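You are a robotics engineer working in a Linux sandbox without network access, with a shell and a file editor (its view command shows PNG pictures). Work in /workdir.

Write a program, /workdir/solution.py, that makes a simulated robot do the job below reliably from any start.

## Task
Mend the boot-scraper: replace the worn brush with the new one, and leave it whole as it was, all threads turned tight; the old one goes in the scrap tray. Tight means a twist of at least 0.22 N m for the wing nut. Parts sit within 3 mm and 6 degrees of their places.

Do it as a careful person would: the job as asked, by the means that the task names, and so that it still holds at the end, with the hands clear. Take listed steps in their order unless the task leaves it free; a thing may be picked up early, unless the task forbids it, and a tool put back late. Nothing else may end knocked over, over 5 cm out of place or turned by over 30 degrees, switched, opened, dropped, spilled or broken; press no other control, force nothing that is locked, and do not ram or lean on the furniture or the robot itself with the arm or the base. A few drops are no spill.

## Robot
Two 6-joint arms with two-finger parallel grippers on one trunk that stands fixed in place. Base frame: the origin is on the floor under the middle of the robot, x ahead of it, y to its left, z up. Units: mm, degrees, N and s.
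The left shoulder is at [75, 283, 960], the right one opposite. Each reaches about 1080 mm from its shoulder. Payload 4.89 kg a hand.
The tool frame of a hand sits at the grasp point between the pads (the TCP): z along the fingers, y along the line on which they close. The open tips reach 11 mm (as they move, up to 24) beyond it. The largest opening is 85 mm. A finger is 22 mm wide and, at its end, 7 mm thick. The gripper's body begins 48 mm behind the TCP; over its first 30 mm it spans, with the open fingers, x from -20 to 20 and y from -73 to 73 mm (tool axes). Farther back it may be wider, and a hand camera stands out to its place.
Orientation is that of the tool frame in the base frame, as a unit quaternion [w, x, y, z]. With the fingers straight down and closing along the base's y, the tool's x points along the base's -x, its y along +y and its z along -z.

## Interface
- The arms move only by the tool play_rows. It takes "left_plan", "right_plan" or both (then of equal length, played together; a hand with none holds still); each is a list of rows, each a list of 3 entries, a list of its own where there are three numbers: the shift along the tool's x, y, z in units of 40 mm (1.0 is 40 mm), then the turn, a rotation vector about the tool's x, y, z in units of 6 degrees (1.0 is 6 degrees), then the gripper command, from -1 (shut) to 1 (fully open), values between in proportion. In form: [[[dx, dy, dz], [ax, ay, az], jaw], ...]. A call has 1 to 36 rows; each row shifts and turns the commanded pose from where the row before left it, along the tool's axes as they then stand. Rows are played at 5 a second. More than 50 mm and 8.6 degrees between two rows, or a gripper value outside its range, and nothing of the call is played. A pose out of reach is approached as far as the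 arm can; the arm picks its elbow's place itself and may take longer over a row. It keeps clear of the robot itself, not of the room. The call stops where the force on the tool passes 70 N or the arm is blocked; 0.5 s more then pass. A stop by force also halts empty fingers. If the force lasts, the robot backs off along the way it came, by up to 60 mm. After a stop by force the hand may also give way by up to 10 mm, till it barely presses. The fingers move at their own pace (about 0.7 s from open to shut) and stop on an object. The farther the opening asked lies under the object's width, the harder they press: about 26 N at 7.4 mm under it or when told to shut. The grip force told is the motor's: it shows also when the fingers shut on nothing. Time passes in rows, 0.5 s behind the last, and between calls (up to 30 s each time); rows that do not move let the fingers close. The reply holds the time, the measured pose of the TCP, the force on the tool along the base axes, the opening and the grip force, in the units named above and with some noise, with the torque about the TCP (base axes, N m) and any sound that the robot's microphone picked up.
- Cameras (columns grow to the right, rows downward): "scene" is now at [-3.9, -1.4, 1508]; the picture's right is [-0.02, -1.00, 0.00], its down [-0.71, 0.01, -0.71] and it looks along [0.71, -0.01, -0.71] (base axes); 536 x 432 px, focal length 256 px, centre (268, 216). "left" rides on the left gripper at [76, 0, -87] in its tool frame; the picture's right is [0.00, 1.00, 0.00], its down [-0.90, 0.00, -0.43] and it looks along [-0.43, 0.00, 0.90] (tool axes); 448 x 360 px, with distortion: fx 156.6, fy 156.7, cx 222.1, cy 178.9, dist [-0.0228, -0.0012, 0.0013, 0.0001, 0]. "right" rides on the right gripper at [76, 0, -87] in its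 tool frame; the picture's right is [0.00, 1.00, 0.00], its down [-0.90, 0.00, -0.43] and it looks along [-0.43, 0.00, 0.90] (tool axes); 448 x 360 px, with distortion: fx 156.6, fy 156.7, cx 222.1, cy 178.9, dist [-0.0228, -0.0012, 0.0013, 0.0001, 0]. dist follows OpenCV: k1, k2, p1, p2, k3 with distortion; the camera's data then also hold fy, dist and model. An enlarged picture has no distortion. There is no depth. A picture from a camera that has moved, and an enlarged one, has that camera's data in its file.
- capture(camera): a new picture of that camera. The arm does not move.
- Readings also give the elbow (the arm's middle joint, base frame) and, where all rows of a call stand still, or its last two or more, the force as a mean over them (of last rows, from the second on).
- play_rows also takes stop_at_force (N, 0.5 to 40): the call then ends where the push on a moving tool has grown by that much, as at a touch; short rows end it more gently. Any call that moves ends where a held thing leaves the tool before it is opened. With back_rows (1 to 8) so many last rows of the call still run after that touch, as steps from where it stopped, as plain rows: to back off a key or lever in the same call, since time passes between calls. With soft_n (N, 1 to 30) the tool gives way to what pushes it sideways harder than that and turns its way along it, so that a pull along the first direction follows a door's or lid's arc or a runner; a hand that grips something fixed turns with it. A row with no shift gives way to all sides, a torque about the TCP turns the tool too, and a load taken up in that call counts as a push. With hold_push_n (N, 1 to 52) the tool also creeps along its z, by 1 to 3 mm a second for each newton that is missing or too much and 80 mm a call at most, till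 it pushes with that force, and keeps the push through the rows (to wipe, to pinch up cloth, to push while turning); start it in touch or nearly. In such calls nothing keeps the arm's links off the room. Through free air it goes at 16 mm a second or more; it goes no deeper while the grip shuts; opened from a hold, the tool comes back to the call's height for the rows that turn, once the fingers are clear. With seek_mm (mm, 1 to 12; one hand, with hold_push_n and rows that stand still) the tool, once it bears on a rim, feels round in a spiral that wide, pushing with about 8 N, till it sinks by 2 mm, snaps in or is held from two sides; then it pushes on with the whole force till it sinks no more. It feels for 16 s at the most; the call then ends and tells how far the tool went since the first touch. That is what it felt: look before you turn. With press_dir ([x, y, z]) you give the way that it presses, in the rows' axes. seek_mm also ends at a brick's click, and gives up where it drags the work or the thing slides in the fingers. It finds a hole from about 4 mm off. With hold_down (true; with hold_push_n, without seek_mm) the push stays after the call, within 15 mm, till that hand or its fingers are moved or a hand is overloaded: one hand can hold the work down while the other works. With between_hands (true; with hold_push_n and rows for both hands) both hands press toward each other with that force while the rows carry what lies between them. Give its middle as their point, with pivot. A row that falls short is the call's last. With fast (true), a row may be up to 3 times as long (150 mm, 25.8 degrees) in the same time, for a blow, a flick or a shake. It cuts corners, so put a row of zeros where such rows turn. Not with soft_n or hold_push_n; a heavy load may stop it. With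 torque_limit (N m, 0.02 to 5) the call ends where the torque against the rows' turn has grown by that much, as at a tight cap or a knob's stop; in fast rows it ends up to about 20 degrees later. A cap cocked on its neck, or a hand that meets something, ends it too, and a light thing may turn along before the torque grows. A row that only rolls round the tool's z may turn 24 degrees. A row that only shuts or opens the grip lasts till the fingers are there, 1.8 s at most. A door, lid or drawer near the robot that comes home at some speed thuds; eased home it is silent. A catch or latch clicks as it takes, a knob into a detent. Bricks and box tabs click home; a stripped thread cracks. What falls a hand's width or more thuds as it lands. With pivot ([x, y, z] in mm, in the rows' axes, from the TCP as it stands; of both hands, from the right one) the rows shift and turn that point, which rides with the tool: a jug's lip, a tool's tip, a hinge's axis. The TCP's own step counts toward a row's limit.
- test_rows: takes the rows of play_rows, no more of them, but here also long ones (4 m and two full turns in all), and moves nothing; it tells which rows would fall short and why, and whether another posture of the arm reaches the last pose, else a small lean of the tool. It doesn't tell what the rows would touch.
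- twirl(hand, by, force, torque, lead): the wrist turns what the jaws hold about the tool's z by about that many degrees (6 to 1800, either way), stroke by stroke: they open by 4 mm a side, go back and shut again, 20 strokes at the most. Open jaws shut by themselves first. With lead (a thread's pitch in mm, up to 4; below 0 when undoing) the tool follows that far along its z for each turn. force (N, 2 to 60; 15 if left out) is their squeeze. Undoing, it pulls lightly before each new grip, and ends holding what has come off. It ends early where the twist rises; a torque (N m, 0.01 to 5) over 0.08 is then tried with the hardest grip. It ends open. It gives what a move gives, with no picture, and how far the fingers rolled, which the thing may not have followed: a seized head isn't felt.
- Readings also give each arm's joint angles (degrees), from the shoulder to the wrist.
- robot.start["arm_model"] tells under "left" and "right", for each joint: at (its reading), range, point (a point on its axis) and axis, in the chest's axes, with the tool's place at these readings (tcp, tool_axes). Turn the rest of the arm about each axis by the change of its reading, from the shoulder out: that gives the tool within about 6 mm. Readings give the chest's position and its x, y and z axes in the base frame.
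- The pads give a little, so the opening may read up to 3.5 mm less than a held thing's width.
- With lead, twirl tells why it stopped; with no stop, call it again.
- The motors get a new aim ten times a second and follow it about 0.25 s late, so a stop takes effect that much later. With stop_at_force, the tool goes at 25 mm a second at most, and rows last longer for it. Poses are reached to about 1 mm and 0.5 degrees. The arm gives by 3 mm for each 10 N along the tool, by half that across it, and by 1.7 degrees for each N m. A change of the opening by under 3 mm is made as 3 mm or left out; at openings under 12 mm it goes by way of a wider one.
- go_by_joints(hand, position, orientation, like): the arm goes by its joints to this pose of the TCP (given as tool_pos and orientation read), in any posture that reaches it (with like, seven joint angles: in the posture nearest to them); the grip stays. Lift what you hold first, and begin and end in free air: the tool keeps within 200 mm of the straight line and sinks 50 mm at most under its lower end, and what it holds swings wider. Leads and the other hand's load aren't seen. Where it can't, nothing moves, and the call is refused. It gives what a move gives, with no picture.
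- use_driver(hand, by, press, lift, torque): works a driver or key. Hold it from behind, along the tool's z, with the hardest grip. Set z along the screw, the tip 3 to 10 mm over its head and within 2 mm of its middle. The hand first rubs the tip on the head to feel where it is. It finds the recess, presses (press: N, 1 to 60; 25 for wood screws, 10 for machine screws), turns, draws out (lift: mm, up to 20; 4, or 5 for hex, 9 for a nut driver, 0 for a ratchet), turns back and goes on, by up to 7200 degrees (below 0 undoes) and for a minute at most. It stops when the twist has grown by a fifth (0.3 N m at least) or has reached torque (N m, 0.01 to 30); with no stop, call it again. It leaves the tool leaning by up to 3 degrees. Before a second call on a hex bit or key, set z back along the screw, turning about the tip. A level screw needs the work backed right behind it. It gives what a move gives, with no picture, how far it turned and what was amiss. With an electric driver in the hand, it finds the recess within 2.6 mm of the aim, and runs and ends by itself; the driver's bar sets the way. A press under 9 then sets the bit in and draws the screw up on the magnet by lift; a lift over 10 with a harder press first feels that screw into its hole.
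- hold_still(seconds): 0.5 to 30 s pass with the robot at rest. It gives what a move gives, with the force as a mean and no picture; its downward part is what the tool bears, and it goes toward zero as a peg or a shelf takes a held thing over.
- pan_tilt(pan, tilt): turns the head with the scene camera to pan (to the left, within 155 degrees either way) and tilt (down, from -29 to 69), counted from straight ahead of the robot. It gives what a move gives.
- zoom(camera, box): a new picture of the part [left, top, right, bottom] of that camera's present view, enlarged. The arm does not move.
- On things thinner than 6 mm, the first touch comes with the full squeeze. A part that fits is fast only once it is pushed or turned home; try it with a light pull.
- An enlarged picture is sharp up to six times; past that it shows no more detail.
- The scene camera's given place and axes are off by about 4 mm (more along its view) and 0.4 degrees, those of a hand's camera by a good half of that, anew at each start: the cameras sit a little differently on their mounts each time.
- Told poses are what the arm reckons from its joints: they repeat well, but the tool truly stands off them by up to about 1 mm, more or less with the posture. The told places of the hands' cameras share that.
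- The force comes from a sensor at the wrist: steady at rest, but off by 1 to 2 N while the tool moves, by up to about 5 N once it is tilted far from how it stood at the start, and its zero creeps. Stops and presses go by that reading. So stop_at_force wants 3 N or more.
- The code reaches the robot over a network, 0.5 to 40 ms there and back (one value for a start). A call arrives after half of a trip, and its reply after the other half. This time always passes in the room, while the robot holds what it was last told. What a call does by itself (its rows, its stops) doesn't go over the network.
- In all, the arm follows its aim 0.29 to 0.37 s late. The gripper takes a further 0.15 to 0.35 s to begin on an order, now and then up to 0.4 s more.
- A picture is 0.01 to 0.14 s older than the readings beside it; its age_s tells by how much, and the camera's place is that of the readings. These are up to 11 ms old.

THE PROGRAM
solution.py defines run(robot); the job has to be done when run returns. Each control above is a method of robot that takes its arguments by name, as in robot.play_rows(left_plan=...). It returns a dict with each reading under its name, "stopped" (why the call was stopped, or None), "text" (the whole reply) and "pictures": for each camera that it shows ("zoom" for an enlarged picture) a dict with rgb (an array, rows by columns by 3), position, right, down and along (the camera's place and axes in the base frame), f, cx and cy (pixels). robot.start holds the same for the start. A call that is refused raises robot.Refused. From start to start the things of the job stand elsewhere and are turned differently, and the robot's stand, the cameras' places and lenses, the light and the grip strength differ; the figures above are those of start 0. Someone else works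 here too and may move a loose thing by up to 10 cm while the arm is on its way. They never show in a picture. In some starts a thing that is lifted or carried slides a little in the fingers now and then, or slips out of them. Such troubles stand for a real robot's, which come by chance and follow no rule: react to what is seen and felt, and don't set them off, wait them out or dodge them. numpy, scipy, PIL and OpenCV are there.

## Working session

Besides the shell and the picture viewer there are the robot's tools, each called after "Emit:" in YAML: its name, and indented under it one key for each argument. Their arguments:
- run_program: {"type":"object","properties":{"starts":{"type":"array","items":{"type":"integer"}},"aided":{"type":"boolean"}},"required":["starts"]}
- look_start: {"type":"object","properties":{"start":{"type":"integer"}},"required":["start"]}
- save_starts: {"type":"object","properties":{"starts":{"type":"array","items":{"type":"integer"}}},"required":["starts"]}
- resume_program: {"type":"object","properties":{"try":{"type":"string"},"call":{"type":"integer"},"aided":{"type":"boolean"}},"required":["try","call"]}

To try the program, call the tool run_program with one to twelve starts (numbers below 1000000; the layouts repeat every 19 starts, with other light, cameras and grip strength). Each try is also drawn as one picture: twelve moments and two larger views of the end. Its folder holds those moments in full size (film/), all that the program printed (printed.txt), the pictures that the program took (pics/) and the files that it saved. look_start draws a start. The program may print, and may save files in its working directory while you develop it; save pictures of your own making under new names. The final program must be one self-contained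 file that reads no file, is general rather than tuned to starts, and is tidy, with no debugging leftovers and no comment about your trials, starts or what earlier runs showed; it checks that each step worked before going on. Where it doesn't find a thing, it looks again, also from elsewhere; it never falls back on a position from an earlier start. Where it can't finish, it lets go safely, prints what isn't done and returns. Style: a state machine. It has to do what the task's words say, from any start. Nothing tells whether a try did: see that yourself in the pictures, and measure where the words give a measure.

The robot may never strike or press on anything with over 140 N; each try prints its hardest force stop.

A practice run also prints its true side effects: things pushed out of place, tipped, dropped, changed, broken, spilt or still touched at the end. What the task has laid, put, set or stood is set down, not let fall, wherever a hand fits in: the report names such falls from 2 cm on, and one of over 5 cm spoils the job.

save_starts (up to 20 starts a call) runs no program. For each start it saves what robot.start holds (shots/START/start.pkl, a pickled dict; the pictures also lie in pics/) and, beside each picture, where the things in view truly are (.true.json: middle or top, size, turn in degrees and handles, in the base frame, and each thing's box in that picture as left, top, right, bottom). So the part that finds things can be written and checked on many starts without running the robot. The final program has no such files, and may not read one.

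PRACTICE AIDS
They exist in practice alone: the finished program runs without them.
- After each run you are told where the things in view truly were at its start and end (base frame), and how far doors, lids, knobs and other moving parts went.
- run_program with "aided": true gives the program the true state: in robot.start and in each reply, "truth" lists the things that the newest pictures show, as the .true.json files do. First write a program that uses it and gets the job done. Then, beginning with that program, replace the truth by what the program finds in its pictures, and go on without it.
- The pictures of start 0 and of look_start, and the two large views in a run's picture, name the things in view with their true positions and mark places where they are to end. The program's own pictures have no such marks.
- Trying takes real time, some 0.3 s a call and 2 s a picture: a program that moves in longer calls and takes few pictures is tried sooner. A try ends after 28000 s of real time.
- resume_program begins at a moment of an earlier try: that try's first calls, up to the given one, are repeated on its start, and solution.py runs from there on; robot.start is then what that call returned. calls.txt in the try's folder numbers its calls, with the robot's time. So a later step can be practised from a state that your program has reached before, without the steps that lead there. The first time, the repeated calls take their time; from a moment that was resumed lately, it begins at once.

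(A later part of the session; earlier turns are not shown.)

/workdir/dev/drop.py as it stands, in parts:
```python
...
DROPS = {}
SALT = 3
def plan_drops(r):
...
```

```bash
cd /workdir && sed -n 320,620p src/h_job.py; cat dev/build.py
```

```text
        """Sets down what is held, takes the hands away and tells what is left."""
        for arm in self.arms:
            try:
                if arm.held:
                    arm.travel(shifted(arm.tool, *(self.usual_parking(arm.held)[:2, 3] - arm.tool[:2, 3])))
                    arm.feel(at_height(arm.tool, 10), 4, 3)
                    self.let_go(arm.held, "lost")
                self.rest(arm)
            except Trouble as trouble:
                print(f"give_up: {trouble}")
        print("Not done: " + "; ".join(f"{part.name} to the {goal}" for part, goal in self.agenda))

    def finish(self):
        for arm in self.arms:
            self.rest(arm)
        print("Done: the new brush is in, both wing nuts are tight and the worn brush is in the scrap tray.")

    # ---- helpers of the states

    def hold(self, part, in_hand):
        part.arm.held, part.arm.tallest = part, STUD_TOP
        part.where, part.in_hand, part.tufts = "hand", in_hand, None

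    def take(self, part, tool, in_hand, width):
        """Brings the open fingers down round the part and shuts them. If that fails, the part counts as lost."""
        if part.where != "seat":
            part.where = "lost"
        if part.arm.feel(tool, 10, 5) and np.linalg.norm(part.arm.tool[:3, 3] - tool[:3, 3]) > 2.5:
            raise Trouble(f"the fingers met something beside the {part.name}")
        part.arm.shut_on(width, part.name)
        self.hold(part, in_hand)

    def set_down(self, part, place, where):
        """Lowers the part to its place by feel. One that is askew may touch down early."""
        arm = part.arm
        for height, force, step in ((45, 6, 5), (8, 6, 5), (-14, part.kind.press, 1)):
            if height > 0 and part.where == "hand":
                self.look_at_load(part)
            if arm.feel(shifted(place, z=height) @ inverse(part.in_hand), force, step):
                if height > (10 if part.where == "askew" else 0):
                    raise Trouble(f"something is in the way of the {part.name}")
                part.at, part.parking = place, None
                return self.let_go(part, where)
        raise Trouble(f"the {part.name} did not come down on its place")

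    def let_go(self, part, where):
        arm = part.arm
        opening = part.grip.opening if part.where == "askew" else part.kind.opening
        arm.held, part.where = None, where
        arm.grip(opening)
        arm.move(arm.within_reach(shifted(arm.tool, *min(part.kind.hover, WAY_OUT) * way_out(arm.tool))), 25)

    def turned_for(self, part, place, yaw):
        """Of the like ways in which the held part can lie at the place, the one that turns the hand nearest to `yaw`."""
        ways = [place @ upright((0, 0, 0), turn) for turn in range(0, 360, part.period)]
        return min(ways, key=lambda way: abs(wrap(yaw_of(way @ inverse(part.in_hand) @ DOWN) - yaw)))

    def over_seat(self, part, height):
        """The tool that holds the part in line with its seat, with its foot at the height."""
        return self.turned_for(part, at_height(self.seat(part), height), part.hand_yaw) @ inverse(part.in_hand)

    def slide(self, part, height):
        """Takes the held part along its studs to a height, and levels it on the way whenever it has tipped."""
        arm = part.arm
        for _ in range(8):
            now = arm.tool @ part.in_hand
            if np.abs(part.feet() - height).max() < 2.5:
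                return
            level = self.turned_for(part, at_height(levelled(part.at), now[2, 3]), yaw_of(arm.tool @ DOWN))
            if tilt_of(now) > 1.5:
                arm.move(level @ inverse(part.in_hand))
            arm.feel(shifted(level, z=np.clip(height - now[2, 3], -45, 45)) @ inverse(part.in_hand), 10, 4)
            self.look_at_load(part)
        raise Trouble(f"the {part.name} sticks on a stud")

    def hides_stud(self, part):
        """Whether the part lies on the work, in the way of a look at where it is to go."""
        return self.goal == "seat" and part.corners()[:, 2].max() > STUD_SHOULDER and not self.on_a_stud(part)

    def grip_for(self, part, at, relief=None):
        """The usual grip on the part at a pose, as the tool in the part's axes; None if that cannot be taken.

        It is as upright as the arm's reach allows, there and over the part's seat.
        """
        arm, kind = part.arm, part.kind
        if tilt_of(at) > 10:
            return None
        lift, relief = STUD_TOP + 9, relief or self.relief(part)
        yaws = sorted(kind.grip_yaws, key=lambda yaw: abs(wrap(yaw_of(at) + yaw - 20 * arm.sign)))
        for lean, yaw in itertools.product(kind.leans, yaws):
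            grip = hand_pose(kind.grip_height, yaw, lean)
            places = [at, at_height(at, lift)]
            if self.goal == "seat" and kind is not NUT:
                seat = at_height(self.seat(part), lift)
                places.append(seat if kind is BLOCK else seat @ upright((0, 0, 0), 90 + 90 * arm.sign - yaw))
            if all(arm.reaches(place @ grip) for place in places) and (
                    distance(at, self.seat(part)) < 5 or arm.fits(at @ grip, kind.opening, relief)):
                return grip
        return None

    def usual_parking(self, part):
        x, y = part.kind.parking
        return self.scraper.at @ upright((x, y * part.arm.sign, 0), yaw_of(part.seat))

    def find_place(self, part, grips):
        """Chooses one of the grips (None is the usual one) and where to set the part down; tells whether it could."""
        for plan in [None] if self.goal == "tray" else self.bench_plans(part):
            for part.grip in grips:
                part.parking = self.parking_for(part, plan, part.grip) if plan else self.place_in_tray(part, part.grip)
                if part.parking is not None:
                    return True
        return False

    def place_in_tray(self, part, grip):
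        """The worn brush's pose in the tray for a makeshift grip: upright, or else on another face."""
        relief = self.relief(part)
        for roll, yaw in itertools.product((0, 90, -90, 180), (0, 180)):
            at = self.tray.at @ upright((0, 0, 0), yaw) @ pose(turn=(roll, 0, 0)) @ pose(-part.shape.centre)
            at = shifted(at, z=TRAY_FLOOR - apply(at, part.shape.corners)[:, 2].min())
            if tilt_of(at @ inverse(grip.in_hand) @ DOWN) < 45 and self.can_let_go(part.arm, at, grip, relief):
                return at
        return None

    def bench_plans(self, part):
        """Maps of the bench round the part's usual parking place, each adding a view from elsewhere."""
        arm, wish, plan = part.arm, self.usual_parking(part)[:3, 3], None
        vacated = placed(part.shape.solids, part.at, 8) if part.where in ("astray", "bench") else []
        for aside in ((0, 0), (-140, 0), (-30, -230 * arm.sign), (-30, 100 * arm.sign)):
            tool = arm.tool if arm.held else hand_pose(150 + part.shape.radius)
            arm.travel(arm.aimed_at(at_height(tool, max(arm.safe_height(), tool[2, 3])), wish, 40, aside))
            plan, before = Plan(arm.look(), wish[:2], (240, 420), 2.5), plan
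            plan.mark_bare(vacated, before)
            yield plan

    def parking_for(self, part, plan, grip):
        """The part's pose at the bare place nearest to its usual one, for the usual or a makeshift grip.

        What cannot be stood up at once is laid in front of the scraper, with its top toward the robot.
        """
        arm, relief, wish = part.arm, self.relief(part), self.usual_parking(part)
        ways, room = [upright((0, 0, 0), yaw_of(wish))], part.kind.room
        if grip:
            lying, room = way_down(part, grip)[0], room + 8
            if lying is None:
                return None
            ways = sorted((upright((0, 0, 0), yaw) @ lying for yaw in range(0, 360, 20)),
                          key=lambda way: abs(arm.twist(pose(wish[:3, 3]) @ way @ inverse(grip.in_hand))))
            if tilt_of(lying) > 50:
                wish = self.scraper.at @ pose((-145, 120 * arm.sign, 0))
                ways = [way for way in ways if way[:2, 2] @ (-0.7, -0.7 * arm.sign) > 0.7]
        spots = np.array([(self.scraper.at[0, 3] + x, wish[1, 3] + y, 0)
                          for x in range(-150, 31, 5) for y in range(-400, 401, 5)])
        spots = spots[np.argsort(np.linalg.norm(spots - wish[:3, 3], axis=1))]
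        wide = self.relief(part, int(room) | 1)
        outlines = [apply(way, part.shape.points[::max(1, len(part.shape.points) // 200)]) for way in ways]
        bare = np.stack([(plan.room(spots[:, None] + outline).min(1) >= room) &
                         (wide.clearance(spots[:, None] + outline + UP).min(1) >= 0) for outline in outlines], 1)
        for spot, way in np.argwhere(bare)[:600]:
            at = pose(spots[spot]) @ ways[way]
            if grip and not self.can_let_go(arm, at, grip, relief):
                continue
            if part.kind is BLOCK and self.new.where == "bench" and distance(at, self.new.at) < 113:
                continue
            if tilt_of(at) > 50 or self.grip_for(part, at_height(levelled(at), 0), relief) is not None:
                return at
        return None

    def can_let_go(self, arm, at, grip, relief):
        tool, start = at @ inverse(grip.in_hand), at_height(grip.tool, 170)
        if self.overreach(arm, tool) or not (arm.comes_and_goes(tool) and arm.fits(shifted(tool, z=3), grip.opening, relief)):
            return False
        way = map(arm.within_reach, arm.way_to(at_height(tool, 170), 60, start=start))
        return max(self.overreach(arm, step) for step in way) <= self.overreach(arm, start) + 5

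    def carry(self, part, goal):
        """Takes a nut or side brush to over the goal, no higher than it has to be.

        It leaves and nears its stud along the line of the studs, where a fall would not take it off the bench.
        """
        arm, relief, seat = part.arm, self.relief(part, 9), self.seat(part)
        gate = apply(self.scraper.at, (0, arm.sign * GATE, 0)) - (goal @ part.in_hand)[:3, 3]
        by_gate = (distance(arm.tool, seat) < 30) != (distance(goal, seat) < 30)

        def height_for(stop):
            points = np.vstack([hand_shape(round(arm.width)).points, apply(part.in_hand, part.shape.points)])
            way = [at_height(tool, 0) for tool in (arm.tool, *arm.way_to(stop, 8))]
            return max(8 + max(-relief.clearance(apply(tool, points)).min() for tool in way),
                       LOWEST_CARRY - (way[-1] @ part.in_hand)[2, 3])

        for stop in [shifted(goal, *gate)] * by_gate + [goal]:
            if abs(height_for(stop) - arm.tool[2, 3]) > 2:
                arm.convey(at_height(arm.tool, height_for(stop)))
                self.look_at_load(part)
                arm.rise(height_for(stop))
            arm.convey(at_height(stop, height_for(stop)))

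    def swing(self, part):
        """Takes the new brush into line with the studs; it is turned clear of whatever stands behind them."""
        arm, tool = part.arm, self.over_seat(part, STUD_TOP + 9)
        arm.rise()
        self.look_at_load(part)
        arm.rise()
        if distance(arm.tool, tool) > 30:
            arm.convey(arm.within_reach(shifted(arm.tool, x=tool[0, 3] - 10 - arm.tool[0, 3])))
            arm.convey(arm.within_reach(shifted(tool, *(arm.tool[:3, 3] - tool[:3, 3]))))

    def over(self, thing, height):
        return pose((*thing.at[:2, 3], 0)) @ hand_pose(height)

    def sight_part(self, part):
        """Measures a part on its seat or elsewhere; one that is not where it should be counts as lost."""
        arm, seated = part.arm, part.where == "seat"

        def look():
            part.at = self.seat(part) if seated else part.at
            grip = self.grip_for(part, part.at)
            grip = hand_pose(part.kind.grip_height, part.kind.grip_yaws[0]) if grip is None else grip
            return self.look_at(part, arm, lambda: shifted(part.at @ grip, z=part.kind.hover))

        if seated and part.kind is BRUSH:
            self.sight_studs(part)
            part.at = self.seat(part)
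        elif seated:
            self.sight(self.scraper, arm, look)
            self.note_stud(part.stud, part.at)
        elif not look():
            part.where = "lost"
            raise Trouble(f"the {part.name} is not where it was left")

    def sight_studs(self, part):
        """Measures the part's stud or studs, with the hand turned as it is for putting the part on."""
        arm = part.arm
        tool = at_height(self.over_seat(part, 0) if arm.held else hand_pose(0, part.hand_yaw), arm.safe_height())
        self.sight(self.scraper, arm,
                   lambda: self.look_at_stud(part.stud, arm, tool) if part.stud else self.look_at_studs(arm, tool))

    def sight_tray(self):
        tray, arm = self.tray, self.arm
        self.sight(tray, arm, lambda: self.look_at(tray, arm, lambda: self.over(tray, 230), reach=14))

    def tray_place(self):
        """Where the worn brush is to lie; the tray is measured again past it, before the brush is turned."""
        part, arm, tray = self.part, self.arm, self.tray

        def over_tray():
            tool = shifted(arm.tool, *(tray.at[:2, 3] - (arm.tool @ part.in_hand)[:2, 3]))
            return arm.best_view([shifted(tool, y=aside) for aside in (0, -90, 90)], apply(tray.at, tray.shape.edges[:, :3]))

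        arm.rise()
        self.sight(tray, arm, lambda: self.look_at(tray, arm, over_tray, reach=14))
        return self.turned_for(part, at_height(tray.at, TRAY_FLOOR), 0)

    def sight_nut(self, nut):
        """Measures a nut on its stud, by way of the side brush under it."""
        arm, block = nut.arm, self.blocks[nut.stud]

        def look():
            block.at = self.seat(block)
            tool = arm.tool if distance(arm.tool, block.at) < 20 else self.over(block, 0)
            return self.look_at(block, arm, lambda: shifted(tool, *(at_height(block.at, 160)[:3, 3] - tool[:3, 3])))

        self.sight(self.scraper, arm, look)
        start = at_height(block.at, BLOCK_TOP + 3)
        view = arm.look(apply(start, nut.shape.corners), 10)
        nut.at, matched = measure(nut.shape, start, view, (2.5, 2.5, 3.5, 0, 0, 90))
        if matched < EDGE_MATCH:
            nut.where = "lost"
            raise Trouble(f"the {nut.name} is not on its stud")
        self.note_stud(nut.stud, nut.at)

    def hub_grip(self, nut):
        """The tool across the nut's hub, turned so that the wrist has most of a half turn to give."""
        way = 1 if self.goal == "seat" else -1
        tools = [nut.at @ hand_pose(HUB_GRIP_HEIGHT, yaw) for yaw in (0, 180)]
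        return max((tool for tool in tools if abs(nut.arm.twist(tool)) <= WRIST_TURN),
                   key=lambda tool: way * nut.arm.twist(tool))

    def take_hub(self, nut):
        """Opens, turns back and grips the nut's hub; returns the stroke that the wrist then has to give."""
        arm, hub = nut.arm, self.hub_grip(nut)
        arm.grip(HUB_OPENING)
        back = arm.twist(arm.tool) - arm.twist(hub)
        arm.play(arm.rows_along(arm.way_to(hub @ pose(turn=(0, 0, -back)), 10)) + arm.roll_rows(back))
        arm.shut_on(HUB_WIDTH, nut.name)
        way = 1 if self.goal == "seat" else -1
        return way * min(180, WRIST_TURN + way * arm.twist(hub))

    def note_turn(self, nut, angle):
        height = max(nut.at[2, 3] - THREAD_PITCH * angle / 360, BLOCK_TOP)
        nut.at = at_height(nut.at @ upright((0, 0, 0), -angle), height)


def run(robot):
    job = Job(robot)
    job.run(job.survey)
import sys,glob,pickle,base64,re
src=''.join(open(f).read() for f in sorted(glob.glob('/workdir/src/*.py')))
a=dict(x.split('=',1) for x in sys.argv[1:] if '=' in x)
if 'final' not in sys.argv:
    body=src.split('# ---- states')[1].split('# ---- helpers')[0]
    states=re.findall(r'    def (\w+)\(self\)',body)
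    res=None
    if 'resume' in a:
        d,c=a['resume'].split(':'); f=glob.glob(f'/workdir/runs/{d}*/**/dev.pkl',recursive=True)[0]
        res=base64.b64encode(pickle.load(open(f,'rb'))['snaps'][int(c)]).decode()
    src+=open('/workdir/dev/tail.py').read()+f'\nSTATES={states!r}\nRESUME={res!r}\nSTOP={a.get("stop")}\n'
    if 'extra' in a: src+=open(a['extra']).read()
open('/workdir/solution.py','w').write(src); compile(src,'s','exec'); print(len(src.split('\n')),'lines')
```

```bash
cd /workdir && rm -rf dev/src_v6 && cp -r src dev/src_v6 && sed -i 's/^SALT = 3/SALT = 4/' dev/drop.py && python3 dev/build.py extra=dev/drop.py && cat dev/tail.py | head -70 && cat dev/st.sh dev/lg.sh
```

```text
2235 lines


# ======== dev harness
import pickle, time, base64, io, traceback, os, zlib
np.set_printoptions(precision=2, suppress=True, linewidth=250)
_DEV = dict(calls=0, truth=[], pic=None, clock=0, fits=[], job=None)
import builtins
_LOG = []
def print(*a): _LOG.append(' '.join(str(x) for x in a))
def _p(at): return f"{at[:3,3]} yaw {yaw_of(at):.1f} tilt {tilt_of(at):.1f}"
class _Proxy:
    def __init__(s, r): s._r = r; s.start = r.start; s.Refused = r.Refused
    def __getattr__(s, name):
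        f = getattr(s._r, name)
        def g(**k):
            r = f(**k); _DEV['calls'] += 1
            if r.get('truth'): _DEV['truth'] = r['truth']
            if name in ('capture', 'zoom'): _DEV['pic'] = _DEV['calls']
            elif name == 'play_rows':
                h = 'left' if 'left_plan' in k else 'right'; _DEV['clock'] = r['clock']
                o = {a: (round(float(b), 2) if np.isscalar(b) else np.round(b, 2).tolist()) for a, b in k.items() if not a.endswith('plan')}
                tx = [l[:130] for l in r['text'].split('\n') if 'joints allow' not in l and not l.startswith(('left_', 'right_', 'chest', 'head', 'clock', 'stops so far', 'left joints', 'right joints', 'truth'))]
                q = r[h + '_orientation']; R = np.eye(4); R[:3, :3] = Rotation.from_quat(np.roll(q, -1)).as_matrix(); R = R @ DOWN
                print(f"  #{_DEV['calls']} t{r['clock']} {h[0]} n{len(k[h+'_plan'])} {o or ''} p{r[h+'_tool_pos']} y{yaw_of(R):.1f} l{tilt_of(R):.1f} F{r[h+'_ft_force']} T{r[h+'_ft_torque']} w{r[h+'_grip_width']} {tx or ''}")
            return r
        return g
_View0 = View.__init__
def _vi(s, picture, *a, **k):
    _View0(s, picture, *a, **k); s.pic = _DEV['pic']
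View.__init__ = _vi
def _truth(at):
    best = None
    for t in _DEV['truth']:
        if 'centre' in t:
            d = np.hypot(*(np.array(t['centre'][:2]) - at[:2, 3])) + abs(t['foot_top_z'][0] - 740 - at[2, 3])
            if best is None or d < best[0]: best = (d, t)
    return f"| T {best[1]['name']} {best[1]['centre'][:2]} z{best[1]['foot_top_z'][0]-740} y{best[1]['yaw']} t{best[1]['tilt']}" if best and best[0] < 40 else ''
_fit0 = fit_edges
def fit_edges(shape, start, views, spread, *a, **k):
    at, q = _fit0(shape, start, views, spread, *a, **k)
    name = shape.name
    print(f"FIT pic{views[0].pic} {name} q{q:.2f} {_p(at)} {_truth(at)}" + (f" mount {views[0].mount}" if len(views) > 1 else ''))
    v = views[0]
    _DEV['fits'].append(dict(pic=v.pic, name=name, start=start, at=at, q=q, told=v.told.copy(), mount=v.mount.copy(), blockers=v.blockers, args=_DEV.get('search')))
    return at, q
_search0 = search_edges
def search_edges(shape, start, view, ranges, axes=None):
    _DEV['search'] = (start, ranges, axes); return _search0(shape, start, view, ranges, axes)
def _named(n):
    f = globals()[n + '_shape']
    def g(*a):
        s = f(*a); s.name = n if not a else a[1]; return s
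    globals()[n + '_shape'] = g
for _n in ('nut', 'block', 'brush', 'scraper', 'tray'): _named(_n)
STUD.name = 'stud'
_pit0 = Tufts.follow
def _pit(s, *a):
    at, q = _pit0(s, *a); print(f"FIT tufts pic{a[0].pic} q{q:.2f} {_p(at)} {_truth(at)}"); return at, q
Tufts.follow = _pit
_find0 = Plan.find
def _find(s, shape, *a):
    at, q = _find0(s, shape, *a); print(f"COL pic{s.view.pic} {shape.name} q{q:.2f} {at is not None and _p(at)} {at is not None and _truth(at)}"); return at, q
Plan.find = _find
def _snapshot(job, state):
    def sp(t):
        t.tuftsd = getattr(t, 'tufts', None) and t.tufts.__dict__
        t.gripd = getattr(t, 'grip', None) and t.grip.__dict__
        return {k: v for k, v in t.__dict__.items() if k in ('at', 'measured', 'where', 'in_hand', 'parking', 'tuftsd', 'gripd')}
    things = [job.scraper, job.tray, job.worn, job.new, *job.blocks.values(), *job.nuts.values()]
    return pickle.dumps(dict(state=state.__name__, calls=_DEV['calls'], left=len(job.agenda), things=[sp(t) for t in things],
#!/bin/bash
# st.sh run: compact state trace
grep "STATE [^c]\|^[a-z_]*:\|^DROP (" /workdir/runs/$1/log.txt | sed 's/ call \([0-9]*\) t.*/@\1/; s/^STATE //; s/^DROP/DROP/' | cut -c1-130 | grep -v "left the fingers" | awk '/@/{printf "%s ",$0; next}{print "\n  " $0}' | sed 's/recover@[0-9]* //g; s/find_parking@[0-9]* //g; s/put_on@[0-9]* slide_down@[0-9]*/put/g; s/start_thread@[0-9]* screw_on@[0-9]* tighten@[0-9]*/screw/g; s/reach_nut@[0-9]* unscrew@[0-9]*/unscrew/g; s/take_anyhow/TA/g; s/set_right/SR/g; s/search/S/g' | grep -v '^$'; echo
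#!/bin/bash
# lg.sh run from to
f=$(ls -d /workdir/runs/$1*)/log.txt
sed -n "${2:-1},${3:-\$}p" $f | sed "s/{'stop_at_force': \([0-9.]*\)}/saf\1/; s/, /,/g; s/  */ /g; s/\[\"stopped in row \([0-9]*\)[^]]*force on the tool changed.*/STOP\1/" | cut -c1-${W:-150}
```

Emit:
run_program:
  starts: [28,29,30,31,32,33]
  aided: true

```text
start 28: the program ran to its end; ended at 1959 s after 1023 calls; force stops 0; side effects: none; picture: runs/023_start28/film.png
truly, at the start (base frame, mm): new brush middle [806.0, -295.0, 761.0], turned -7.0 degrees; side brush middle [735.0, 93.0, 805.0], turned -90.0 degrees; side brush middle [735.0, -93.0, 805.0], turned 90.0 degrees; wing nut middle [735.0, 105.0, 851.0], turned -90.0 degrees; wing nut middle [735.0, -105.0, 851.0], turned -90.0 degrees; worn brush middle [735.0, 0.0, 773.0], turned -90.0 degrees; boots scrap top [755.0, 300.0, 744.0], turned 0.0 degrees; scrap tray middle [755.0, 300.0, 755.0], turned 0.0 degrees; boot-scraper base middle [722.0, 0.0, 793.0], turned -90.0 degrees
truly, at the end (base frame, mm): new brush middle [736.0, 6.0, 773.0], turned 90.0 degrees; side brush middle [737.0, 99.0, 805.0], turned -90.0 degrees; side brush middle [737.0, -87.0, 805.0], turned 90.0 degrees; wing nut middle [736.0, 111.0, 851.0], turned -68.0 degrees; wing nut middle [737.0, -99.0, 851.0], turned -73.0 degrees; worn brush middle [758.0, 308.0, 770.0], turned 1.0 degrees; boots scrap top [756.0, 303.0, 744.0], turned 1.0 degrees; scrap tray middle [756.0, 303.0, 755.0], turned 1.0 degrees
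lay_down: the right side brush left the fingers
lay_down: the left side brush left the fingers
lay_down: the worn brush left the fingers
put_on: the new brush left the fingers
put_on: the new brush left the fingers
put_on: the left wing nut left the fingers
The left wing nut is tight: 0.41 N m.
pick_up: the right wing nut is not where it was left
The right wing nut is tight: 0.53 N m.
Done: the new brush is in, both wing nuts are tight and the worn brush is in the scrap tray.

start 29: the program ran to its end; ended at 1332 s after 733 calls; force stops 0; side effects: none; picture: runs/023_start29/film.png
truly, at the start (base frame, mm): new brush middle [744.0, -397.0, 761.0], turned -29.0 degrees; side brush middle [785.0, 43.0, 805.0], turned -90.0 degrees; side brush middle [785.0, -143.0, 805.0], turned 90.0 degrees; wing nut middle [785.0, 55.0, 851.0], turned -90.0 degrees; wing nut middle [785.0, -155.0, 851.0], turned -90.0 degrees; worn brush middle [785.0, -50.0, 773.0], turned -90.0 degrees; boots scrap top [805.0, 250.0, 744.0], turned 0.0 degrees; scrap tray middle [805.0, 250.0, 755.0], turned 0.0 degrees; boot-scraper base middle [772.0, -50.0, 793.0], turned -90.0 degrees
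truly, at the end (base frame, mm): new brush middle [785.0, -49.0, 773.0], turned -90.0 degrees; side brush middle [784.0, 45.0, 805.0], turned -90.0 degrees; side brush middle [785.0, -142.0, 805.0], turned 90.0 degrees; wing nut middle [784.0, 56.0, 851.0], turned 114.0 degrees; wing nut middle [785.0, -154.0, 851.0], turned 64.0 degrees; worn brush middle [807.0, 250.0, 765.0], turned -179.0 degrees; boots scrap top [805.0, 251.0, 744.0], turned 0.0 degrees
lay_down: the left wing nut left the fingers
lay_down: the right side brush left the fingers
lay_down: the left side brush left the fingers
pick_up: the worn brush left the fingers
put_on: the new brush left the fingers
The left wing nut is tight: 0.44 N m.
The right wing nut is tight: 0.47 N m.
Done: the new brush is in, both wing nuts are tight and the worn brush is in the scrap tray.

start 30: the program ran to its end; ended at 885 s after 526 calls; force stops 0; side effects: none; picture: runs/023_start30/film.png
truly, at the start (base frame, mm): new brush middle [882.0, -254.0, 761.0], turned -150.0 degrees; side brush middle [835.0, 193.0, 805.0], turned -90.0 degrees; side brush middle [835.0, 7.0, 805.0], turned 90.0 degrees; wing nut middle [835.0, 205.0, 851.0], turned -90.0 degrees; wing nut middle [835.0, -5.0, 851.0], turned -90.0 degrees; worn brush middle [835.0, 100.0, 773.0], turned -90.0 degrees; boots scrap top [855.0, 400.0, 744.0], turned 0.0 degrees; scrap tray middle [855.0, 400.0, 755.0], turned 0.0 degrees
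truly, at the end (base frame, mm): 
lay_down: the worn brush left the fingers
Not done: worn brush to the tray; new brush to the seat; right side brush to the seat; left side brush to the seat; left wing nut to the seat; right wing nut to the seat

start 31: the program ran to its end; ended at 1612 s after 885 calls; force stops 0; side effects: none; picture: runs/023_start31/film.png
truly, at the start (base frame, mm): new brush middle [641.0, -440.0, 761.0], turned -147.0 degrees; side brush middle [685.0, 43.0, 805.0], turned -90.0 degrees; side brush middle [685.0, -143.0, 805.0], turned 90.0 degrees; wing nut middle [685.0, 55.0, 851.0], turned -90.0 degrees; wing nut middle [685.0, -155.0, 851.0], turned -90.0 degrees; worn brush middle [685.0, -50.0, 773.0], turned -90.0 degrees; boots scrap top [705.0, 250.0, 744.0], turned 0.0 degrees; scrap tray middle [705.0, 250.0, 755.0], turned 0.0 degrees; boot-scraper base middle [672.0, -50.0, 793.0], turned -90.0 degrees
truly, at the end (base frame, mm): new brush middle [686.0, -51.0, 773.0], turned -90.0 degrees; side brush middle [685.0, 44.0, 805.0], turned -90.0 degrees; side brush middle [685.0, -143.0, 805.0], turned 90.0 degrees; wing nut middle [686.0, 55.0, 851.0], turned -85.0 degrees; wing nut middle [685.0, -155.0, 851.0], turned 108.0 degrees; worn brush middle [710.0, 249.0, 765.0], turned -179.0 degrees; boots scrap top [705.0, 250.0, 744.0], turned 0.0 degrees; scrap tray middle [705.0, 250.0, 755.0], turned 0.0 degrees
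lay_down: the right side brush left the fingers
pick_up: the worn brush left the fingers
put_on: the new brush left the fingers
put_on: the new brush left the fingers
set_right: the new brush left the fingers
pick_up: the right side brush is not where it was left
put_on: the left side brush left the fingers
put_on: the left wing nut left the fingers
The left wing nut is tight: 0.42 N m.
The right wing nut is tight: 0.56 N m.
Done: the new brush is in, both wing nuts are tight and the worn brush is in the scrap tray.

start 32: the program ran to its end; ended at 1488 s after 859 calls; force stops 0; side effects: none; picture: runs/023_start32/film.png
truly, at the start (base frame, mm): new brush middle [730.0, -194.0, 761.0], turned -92.0 degrees; side brush middle [735.0, 193.0, 805.0], turned -90.0 degrees; side brush middle [735.0, 7.0, 805.0], turned 90.0 degrees; wing nut middle [735.0, 205.0, 851.0], turned -90.0 degrees; wing nut middle [735.0, -5.0, 851.0], turned -90.0 degrees; worn brush middle [735.0, 100.0, 773.0], turned -90.0 degrees; boots scrap top [755.0, 400.0, 744.0], turned 0.0 degrees; scrap tray middle [755.0, 400.0, 755.0], turned 0.0 degrees; boot-scraper base middle [722.0, 100.0, 793.0], turned -90.0 degrees
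truly, at the end (base frame, mm): new brush middle [737.0, 101.0, 773.0], turned -90.0 degrees; side brush middle [736.0, 194.0, 805.0], turned -90.0 degrees; side brush middle [737.0, 8.0, 805.0], turned 90.0 degrees; wing nut middle [736.0, 206.0, 851.0], turned 111.0 degrees; wing nut middle [737.0, -4.0, 851.0], turned 22.0 degrees; worn brush middle [775.0, 408.0, 765.0], turned 179.0 degrees; boots scrap top [756.0, 409.0, 744.0], turned -1.0 degrees; scrap tray middle [756.0, 409.0, 755.0], turned -1.0 degrees
pick_up: the right side brush left the fingers
pick_up: the left side brush left the fingers
lay_down: the left side brush left the fingers
lay_down: the worn brush left the fingers
put_on: the new brush left the fingers
pick_up: the left wing nut is not where it was left
put_on: the left wing nut left the fingers
The left wing nut is tight: 0.48 N m.
The right wing nut is tight: 0.40 N m.
Done: the new brush is in, both wing nuts are tight and the worn brush is in the scrap tray.

start 33: the program ran to its end; ended at 1531 s after 838 calls; force stops 0; side effects: none; picture: runs/023_start33/film.png
truly, at the start (base frame, mm): new brush middle [740.0, -270.0, 761.0], turned 116.0 degrees; side brush middle [685.0, 193.0, 805.0], turned -90.0 degrees; side brush middle [685.0, 7.0, 805.0], turned 90.0 degrees; wing nut middle [685.0, 205.0, 851.0], turned -90.0 degrees; wing nut middle [685.0, -5.0, 851.0], turned -90.0 degrees; worn brush middle [685.0, 100.0, 773.0], turned -90.0 degrees; boots scrap top [705.0, 400.0, 744.0], turned 0.0 degrees; scrap tray middle [705.0, 400.0, 755.0], turned 0.0 degrees; boot-scraper base middle [672.0, 100.0, 793.0], turned -90.0 degrees
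truly, at the end (base frame, mm): new brush middle [688.0, 102.0, 773.0], turned -91.0 degrees; side brush middle [689.0, 196.0, 805.0], turned -91.0 degrees; side brush middle [687.0, 9.0, 805.0], turned 89.0 degrees; wing nut middle [689.0, 207.0, 851.0], turned -152.0 degrees; wing nut middle [686.0, -3.0, 851.0], turned -145.0 degrees; worn brush middle [707.0, 400.0, 765.0], turned 180.0 degrees; boots scrap top [705.0, 400.0, 744.0], turned 0.0 degrees; scrap tray middle [705.0, 400.0, 755.0], turned 0.0 degrees
lay_down: the left wing nut left the fingers
lay_down: the right side brush left the fingers
lay_down: the worn brush left the fingers
put_on: the new brush left the fingers
pick_up: the right side brush is not where it was left
put_on: the right side brush left the fingers
The left wing nut is tight: 0.45 N m.
pick_up: the right wing nut is not where it was left
The right wing nut is tight: 0.40 N m.
Done: the new brush is in, both wing nuts are tight and the worn brush is in the scrap tray.
```

```bash
cd /workdir; dev/st.sh 023_start30; grep -n "DROP\|^STATE" runs/023_start30/log.txt | tail -60 | cut -c1-120 | head -50
```

```text
survey@0 learn_camera@4 unscrew lay_down@86 learn_camera@104 unscrew lay_down@184 pick_up@205 lay_down@217 pick_up@234 lay_down@246 pick_up@259 lay_down@279 
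  DROP ('worn brush', 'tray') at [843.   214.79 114.37] yaw -90.2 tilt 0.2
S@283 TA@301 draw_out@303 S@309 TA@328 draw_out@330 S@336 TA@355 draw_out@357 S@363 TA@382 draw_out@384 S@390 TA@409 draw_out@411 S@417 TA@436 draw_out@438 S@444 TA@463 draw_out@465 S@471 TA@490 draw_out@492 S@498 TA@517 draw_out@519 give_up@525 

248:STATE lay_down call 217 t371.9 right side brush>bench cpu 15
262:STATE choose call 230 t390.2 right side brush>bench cpu 15
265:STATE find_parking call 232 t394.5 left side brush>bench cpu 15
267:STATE choose call 234 t397.7 left side brush>bench cpu 15
268:STATE pick_up call 234 t397.7 left side brush>bench cpu 15
281:STATE choose call 246 t416.3 left side brush>bench cpu 15
282:STATE lay_down call 246 t416.3 left side brush>bench cpu 15
296:STATE choose call 259 t434.6 left side brush>bench cpu 15
297:STATE pick_up call 259 t434.6 worn brush>tray cpu 15
318:STATE choose call 279 t462.3 worn brush>tray cpu 17
319:STATE lay_down call 279 t462.3 worn brush>tray cpu 17
322:DROP ('worn brush', 'tray') at [843.   214.79 114.37] yaw -90.2 tilt 0.2
324:STATE recover call 281 t469.5 worn brush>tray cpu 17
327:STATE choose call 283 t472.0 worn brush>tray cpu 17
328:STATE search call 283 t472.0 worn brush>tray cpu 17
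352:STATE choose call 301 t494.5 worn brush>tray cpu 20
353:STATE take_anyhow call 301 t494.5 worn brush>tray cpu 20
356:STATE draw_out call 303 t497.6 worn brush>tray cpu 21
363:STATE choose call 309 t515.0 worn brush>tray cpu 21
364:STATE search call 309 t515.0 worn brush>tray cpu 21
389:STATE choose call 328 t539.2 worn brush>tray cpu 24
390:STATE take_anyhow call 328 t539.2 worn brush>tray cpu 24
393:STATE draw_out call 330 t542.4 worn brush>tray cpu 26
400:STATE choose call 336 t559.8 worn brush>tray cpu 26
401:STATE search call 336 t559.8 worn brush>tray cpu 26
426:STATE choose call 355 t583.8 worn brush>tray cpu 28
427:STATE take_anyhow call 355 t583.8 worn brush>tray cpu 28
430:STATE draw_out call 357 t586.9 worn brush>tray cpu 30
437:STATE choose call 363 t604.2 worn brush>tray cpu 30
438:STATE search call 363 t604.2 worn brush>tray cpu 30
463:STATE choose call 382 t628.8 worn brush>tray cpu 33
464:STATE take_anyhow call 382 t628.8 worn brush>tray cpu 33
467:STATE draw_out call 384 t632.2 worn brush>tray cpu 34
474:STATE choose call 390 t649.2 worn brush>tray cpu 34
475:STATE search call 390 t649.2 worn brush>tray cpu 34
500:STATE choose call 409 t673.6 worn brush>tray cpu 37
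501:STATE take_anyhow call 409 t673.6 worn brush>tray cpu 37
504:STATE draw_out call 411 t677.2 worn brush>tray cpu 39
511:STATE choose call 417 t694.2 worn brush>tray cpu 39
512:STATE search call 417 t694.2 worn brush>tray cpu 39
537:STATE choose call 436 t718.3 worn brush>tray cpu 42
538:STATE take_anyhow call 436 t718.3 worn brush>tray cpu 42
541:STATE draw_out call 438 t722.0 worn brush>tray cpu 43
548:STATE choose call 444 t740.3 worn brush>tray cpu 43
549:STATE search call 444 t740.3 worn brush>tray cpu 43
574:STATE choose call 463 t765.1 worn brush>tray cpu 47
575:STATE take_anyhow call 463 t765.1 worn brush>tray cpu 47
578:STATE draw_out call 465 t768.8 worn brush>tray cpu 48
585:STATE choose call 471 t786.7 worn brush>tray cpu 48
586:STATE search call 471 t786.7 worn brush>tray cpu 48
```

View /workdir/runs/023_start30/film.png

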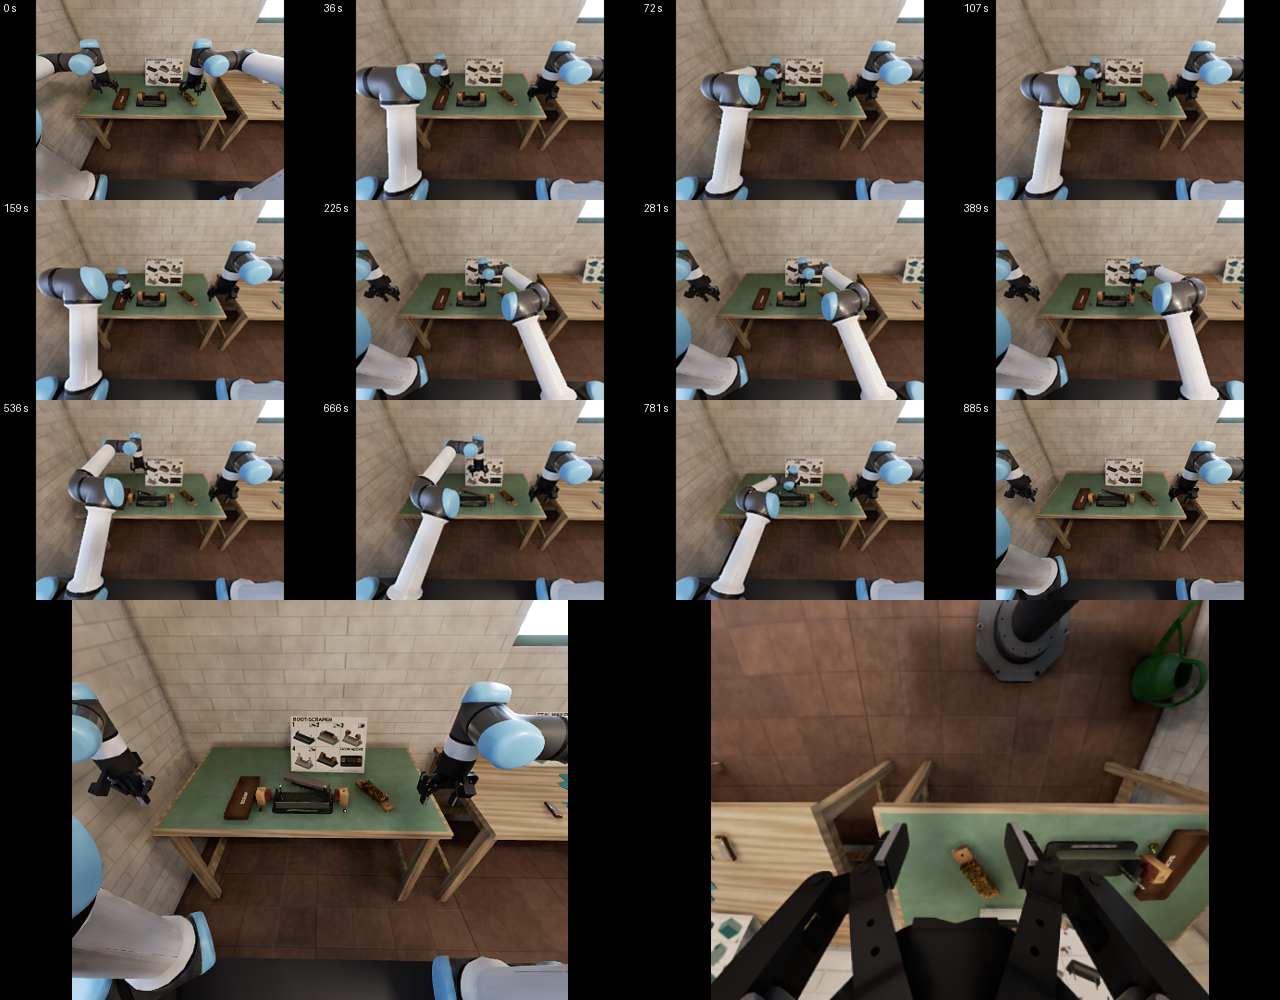

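```bash
cd /workdir && W=190 dev/lg.sh 023_start30 319 402 | grep -v "^FIT.*q0.[0-3]" | cut -c1-190 | head -70
```

```text
STATE lay_down call 279 t462.3 worn brush>tray cpu 17
 #280 t468.1 l n9 saf4.5 p[842.6,214.5,879.3] y89.8 l0.1 F[0.1,-0.2,-0.9] T[0.01,0.02,0.02] w54.0 
 #281 t469.5 l n1 p[843.0,214.5,879.3] y89.8 l0.2 F[1.6,-0.1,1.0] T[0.02,0.02,-0.01] w76.8 
DROP ('worn brush','tray') at [843. 214.79 114.37] yaw -90.2 tilt 0.2
lay_down: the worn brush left the fingers
STATE recover call 281 t469.5 worn brush>tray cpu 17
 #282 t470.8 l n1 p[842.8,214.6,879.2] y89.8 l0.3 F[0.3,-0.2,0.8] T[0.01,0.05,0.0] w85.2 
 #283 t472.0 l n3 saf15.0 p[843.2,214.4,889.9] y89.8 l0.4 F[0.2,0.2,0.5] T[-0.03,0.02,0.01] w85.2 
STATE choose call 283 t472.0 worn brush>tray cpu 17
STATE search call 283 t472.0 worn brush>tray cpu 17
 #284 t473.6 l n5 p[842.6,214.6,1030.3] y89.8 l0.4 F[-0.2,0.2,0.3] T[-0.04,-0.03,0.02] w85.2 
 #285 t476.8 l n13 p[798.7,324.9,1029.9] y-0.1 l0.3 F[0.4,0.0,0.7] T[-0.02,0.04,0.01] w85.2 
 #287 t479.0 l n7 p[799.6,104.4,1029.9] y0.0 l0.3 F[0.3,1.0,0.9] T[-0.16,0.03,0.01] w85.2 
 #289 t480.7 l n5 p[865.2,215.2,1030.5] y0.0 l0.2 F[-0.5,0.1,0.0] T[-0.03,-0.09,0.02] w85.2 
 #291 t483.4 l n4 p[856.9,102.7,1029.9] y0.0 l0.3 F[-0.4,0.6,0.6] T[-0.11,-0.04,0.02] w85.2 
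 #292 t485.0 l n5 p[864.4,99.2,900.1] y0.0 l0.3 F[0.3,0.0,-0.1] T[-0.03,0.02,0.02] w85.2 
 #294 t486.6 l n5 p[856.2,102.0,1031.0] y0.0 l0.3 F[0.5,0.6,0.4] T[-0.08,0.07,-0.01] w85.2 
 #295 t488.2 l n4 p[865.0,209.1,1030.7] y0.0 l0.4 F[0.2,0.3,0.7] T[-0.06,0.03,-0.01] w85.2 
 #296 t489.8 l n5 p[865.3,210.0,900.0] y0.0 l0.3 F[0.3,0.1,0.6] T[-0.02,0.05,0.01] w85.2 
 #298 t491.4 l n5 p[865.2,209.6,1031.2] y0.0 l0.2 F[0.7,0.6,0.2] T[-0.11,0.12,-0.03] w85.2 
 #299 t492.8 l n4 p[864.7,319.5,1030.1] y0.0 l0.3 F[0.0,0.5,0.7] T[-0.07,-0.01,0.05] w85.2 
 #300 t494.5 l n5 p[864.3,319.8,899.8] y0.0 l0.3 F[0.3,0.4,0.7] T[-0.06,0.04,0.01] w85.2 
FIT pic293 dark q0.68 [962.31 208.18 42.37] yaw 7.0 tilt 179.8 mount [-1.35 -0.94 2.35 -0. -0.13 -0.2 ]
FIT pic293 dark q0.68 [962.33 208.22 42.37] yaw -2.8 tilt 179.7 mount [-1.35 -0.94 2.35 -0. -0.13 -0.2 ]
FIT pic293 dark q0.67 [962.28 208.17 42.41] yaw 30.3 tilt 179.7 mount [-1.35 -0.94 2.35 -0. -0.13 -0.2 ]
FIT pic293 dark q0.50 [958.65 210.23 39.09] yaw 66.6 tilt 149.9 mount [-1.35 -0.94 2.35 -0. -0.13 -0.2 ]
FIT pic293 dark q0.55 [978.64 245.04 42.36] yaw -11.7 tilt 179.5 mount [-1.35 -0.94 2.35 -0. -0.13 -0.2 ]
FIT pic293 dark q0.68 [962.24 208.17 42.44] yaw 170.0 tilt 179.9 mount [-1.35 -0.94 2.35 -0. -0.13 -0.2 ]
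FIT pic293 dark q0.68 [962.24 208.17 42.44] yaw 80.6 tilt 179.9 mount [-1.35 -0.94 2.35 -0. -0.13 -0.2 ]
FIT pic293 dark q0.57 [972.13 230.5 42.45] yaw 154.6 tilt 179.5 mount [-1.35 -0.94 2.35 -0. -0.13 -0.2 ]
STATE choose call 301 t494.5 worn brush>tray cpu 20
STATE take_anyhow call 301 t494.5 worn brush>tray cpu 20
 #302 t497.6 l n4 p[856.4,399.8,970.5] y0.0 l0.4 F[0.0,0.5,0.0] T[-0.05,-0.02,0.02] w85.2 
FIT pic303 tray q0.73 [856.76 399.48 0. ] yaw -0.1 tilt 0.0 | T scrap tray [855.0,400.0] z0.0 y0.0 t0
STATE draw_out call 303 t497.6 worn brush>tray cpu 21
 #304 t500.9 l n1 p[856.4,399.6,970.4] y0.0 l0.4 F[0.0,0.0,0.1] T[0.01,-0.01,0.03] w0.0 
 #305 t504.3 l n14 p[954.6,208.0,891.4] y-90.0 l10.1 F[0.0,0.7,0.8] T[-0.11,-0.01,0.01] w0.0 
 #306 t505.5 l n3 p[954.2,208.2,819.0] y-90.0 l10.1 F[0.0,0.6,1.2] T[-0.12,-0.01,0.01] w0.0 
 #307 t509.3 l n18 saf3.0 p[953.5,208.4,806.1] y-90.0 l10.1 F[0.0,-0.1,1.7] T[0.01,0.02,0.04] w0.0 STOP16
 #308 t513.5 l n18 {'hold_push_n': 4.0,'press_dir': [-0.0,-0.17,0.98]} p[944.7,174.6,805.9] y-89.9 l10.1 F[-0.2,2.9,5.1] T[-0.02,-0.05,0.03] w0.0 
 #309 t515.0 l n4 p[944.5,173.8,890.1] y-90.0 l10.1 F[0.0,0.2,0.7] T[-0.04,0.02,0.01] w0.0 
STATE choose call 309 t515.0 worn brush>tray cpu 21
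STATE search call 309 t515.0 worn brush>tray cpu 21
 #310 t516.8 l n1 p[944.5,173.7,890.0] y-90.0 l10.1 F[-0.1,0.4,0.4] T[-0.08,0.0,0.01] w84.8 
 #311 t518.4 l n5 p[927.8,179.1,1039.0] y-90.0 l10.1 F[-0.2,0.3,0.8] T[-0.03,-0.02,0.01] w84.8 
 #312 t521.8 l n14 p[865.1,317.9,1038.2] y0.0 l0.3 F[0.3,-0.1,0.3] T[0.02,0.04,0.02] w84.8 
 #314 t523.9 l n7 p[853.7,102.6,1038.3] y-0.1 l0.3 F[-0.1,0.8,0.6] T[-0.11,-0.03,0.03] w84.8 
 #316 t525.3 l n4 p[864.8,208.1,1038.7] y-0.1 l0.4 F[0.2,0.6,0.2] T[-0.09,-0.01,0.02] w84.8 
 #318 t528.2 l n5 p[848.9,81.9,1030.2] y0.3 l0.1 F[0.5,0.8,0.3] T[-0.16,0.06,0.0] w84.8 
 #319 t529.8 l n5 p[865.2,75.4,899.4] y-0.1 l0.1 F[0.1,0.4,0.5] T[-0.05,0.0,0.01] w84.8 
 #321 t531.4 l n5 p[848.6,83.0,1030.2] y-0.1 l0.1 F[0.5,0.3,0.1] T[-0.05,0.06,0.01] w84.8 
 #322 t532.9 l n4 p[865.2,184.7,1030.4] y-0.1 l0.2 F[-0.3,0.2,0.4] T[-0.04,-0.07,0.02] w84.8 
 #323 t534.5 l n5 p[865.2,184.9,900.5] y-0.1 l0.1 F[0.1,0.6,0.0] T[-0.08,0.0,0.01] w84.8 
 #325 t536.1 l n5 p[865.4,184.2,1030.4] y-0.1 l0.1 F[0.1,0.0,-0.1] T[-0.01,0.0,0.01] w84.8 
 #326 t537.5 l n4 p[864.8,295.3,1030.2] y-0.1 l0.2 F[0.0,0.0,-0.2] T[0.0,-0.03,-0.01] w84.8 
 #327 t539.2 l n5 p[864.4,295.3,900.2] y0.3 l0.1 F[-0.1,0.4,0.9] T[-0.06,-0.02,0.03] w84.8 
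FIT pic320 dark q0.70 [956.88 185.44 42.31] yaw -5.6 tilt 179.6 mount [-1.35 -0.94 2.35 -0. -0.13 -0.2 ]
FIT pic320 dark q0.70 [956.92 185.44 42.23] yaw -49.4 tilt 179.7 mount [-1.35 -0.94 2.35 -0. -0.13 -0.2 ]
FIT pic320 dark q0.52 [954.58 188.93 37.95] yaw 63.9 tilt 151.2 mount [-1.35 -0.94 2.35 -0. -0.13 -0.2 ]
FIT pic320 dark q0.70 [956.84 185.44 42.37] yaw 3.7 tilt 179.6 mount [-1.35 -0.94 2.35 -0. -0.13 -0.2 ]
FIT pic320 dark q0.58 [966.21 206.91 42.38] yaw -38.0 tilt 179.5 mount [-1.35 -0.94 2.35 -0. -0.13 -0.2 ]
FIT pic320 dark q0.60 [963.25 200.34 42.47] yaw -43.2 tilt 179.7 mount [-1.35 -0.94 2.35 -0. -0.13 -0.2 ]
FIT pic320 dark q0.56 [973.41 223.26 42.27] yaw -34.0 tilt 179.6 mount [-1.35 -0.94 2.35 -0. -0.13 -0.2 ]
STATE choose call 328 t539.2 worn brush>tray cpu 24
STATE take_anyhow call 328 t539.2 worn brush>tray cpu 24
 #329 t542.4 l n5 p[856.3,399.9,969.4] y-0.1 l0.2 F[0.3,0.2,-0.2] T[-0.05,0.03,0.01] w84.8 
FIT pic330 tray q0.70 [856.87 399.44 0. ] yaw -0.1 tilt 0.0 | T scrap tray [855.0,400.0] z0.0 y0.0 t0
STATE draw_out call 330 t542.4 worn brush>tray cpu 26
 #331 t545.8 l n1 p[856.2,399.4,970.3] y0.0 l0.3 F[0.2,0.4,0.0] T[-0.08,0.05,0.01] w0.0 
 #332 t549.2 l n14 p[948.6,185.5,891.2] y-89.8 l10.0 F[-0.2,0.6,0.5] T[-0.08,-0.01,0.02] w0.0 
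```

```bash
cd /workdir && cat dev/replay.py dev/ed.py && cat dev/t22.py | head -60; grep "^FIT.*dark q0.[67]" runs/023_start30/log.txt | awk '{print $2,$4,$5,$6,$7,$8,$9,$10,$11,$12}' | awk '!s[$1]++' | tail -9
```

```text
import sys; sys.path.insert(0,'/workdir/dev')
from mock import *
import zlib,types
def job_at(n,call):
    sn=pickle.loads(pickle.load(open(rundir(n)+'/dev.pkl','rb'))['snaps'][call])
    j=Job(types.SimpleNamespace(start=pickle.loads(zlib.decompress(sn['start']))))
    things=[j.scraper,j.tray,j.worn,j.new,*j.blocks.values(),*j.nuts.values()]
    for t,d in zip(things,sn['things']):
        t.__dict__.update(d)
        if d.get('gripd'): t.grip=Grip(**d['gripd'])
    for a,d in zip(j.arms,sn['arms']):
        a.mount[:]=d.pop('mount'); h=d.pop('held'); a.held=None if h is None else things[h]; a.__dict__.update(d)
    for a in j.arms: a.side_limit=a.sign*j.scraper.at[1,3]+SIDE_ROOM if j.scraper.at is not None else np.inf
    j.agenda=j.agenda[len(j.agenda)-sn['left']:]; return j
def plan_at(j,n,pic):
    v=View(load(picmap(n)[pic]),j.arm.bench,j.arm.mount); v.blockers=placed(hand_shape(85).solids,v.told@inverse(j.arm.lens.told),1.2)
    p=Plan(v,j.usual_parking(j.part)[:2,3],(240,420),2.5); p.mark_bare(placed(j.part.shape.solids,j.part.at,8)); return p
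def ps(at): return f"{at[:3,3].round()} yaw {yaw_of(at):.0f} tilt {tilt_of(at):.0f}"
import os; os.chdir('/workdir')
def sub(f,a,b,n=1):
    s=open(f).read(); assert s.count(a)>=1,(f,a); s=s.replace(a,b) if n==0 else s.replace(a,b,n); open(f,'w').write(s)
def between(f,a,b,new):
    s=open(f).read(); i=s.index(a); j=s.index(b,i); open(f,'w').write(s[:i]+new+s[j:])
A,B,C,D,E,F,G,H=["src/"+n for n in sorted(os.listdir("src")) if n[1]=="_"]; L="src/dl_locate.py"; R="src/fr_grips.py"
import sys; sys.path.insert(0,'/workdir/dev')
from t14 import *
def two(k):
    n,name,roll,x,y,yaw=k; j=setup(n,name); p=j.part
    at=j.scraper.at@upright((x,y,0),yaw)@pose(turn=(roll,0,0)); at=shifted(at,z=-apply(at,p.shape.corners)[:,2].min())
    if j.relief(p).clearance(apply(at,p.shape.points)).min()<-1: return f'{k} overlaps'
    return f"{k} X{j.scraper.at[:2,3].round()} "+' '.join(rescue(j,at))
if __name__=='__main__':
  import multiprocessing as mp
  cases=[(n,name,180,x,y,yaw) for n in (0,3,7,12) for name,x,y,yaw in (('worn brush',92,15,90),('worn brush',-130,60,80),('new brush',-10,-330,50))]
  with mp.Pool(2) as p:
    for l in p.imap(two,cases): print(l,flush=True)
pic293 q0.68 [962.31 208.18 42.37] yaw 7.0 tilt 179.8 mount
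pic320 q0.70 [956.88 185.44 42.31] yaw -5.6 tilt 179.6 mount
pic347 q0.69 [956.87 162.19 41.76] yaw -16.8 tilt 179.6 mount
pic374 q0.70 [957.11 138.57 41.87] yaw -21.2 tilt 179.6 mount
pic401 q0.69 [957.92 114.53 41.94] yaw -24.8 tilt 179.7 mount
pic428 q0.70 [958.53 91.98 41.95] yaw -60.8 tilt 179.7 mount
pic455 q0.68 [959.39 72.06 41.91] yaw -84.7 tilt 179.9 mount
pic482 q0.67 [966.08 90.21 41.91] yaw -56.1 tilt 179.7 mount
pic509 q0.71 [962.45 111.76 41.85] yaw -33.3 tilt 179.8 mount
```

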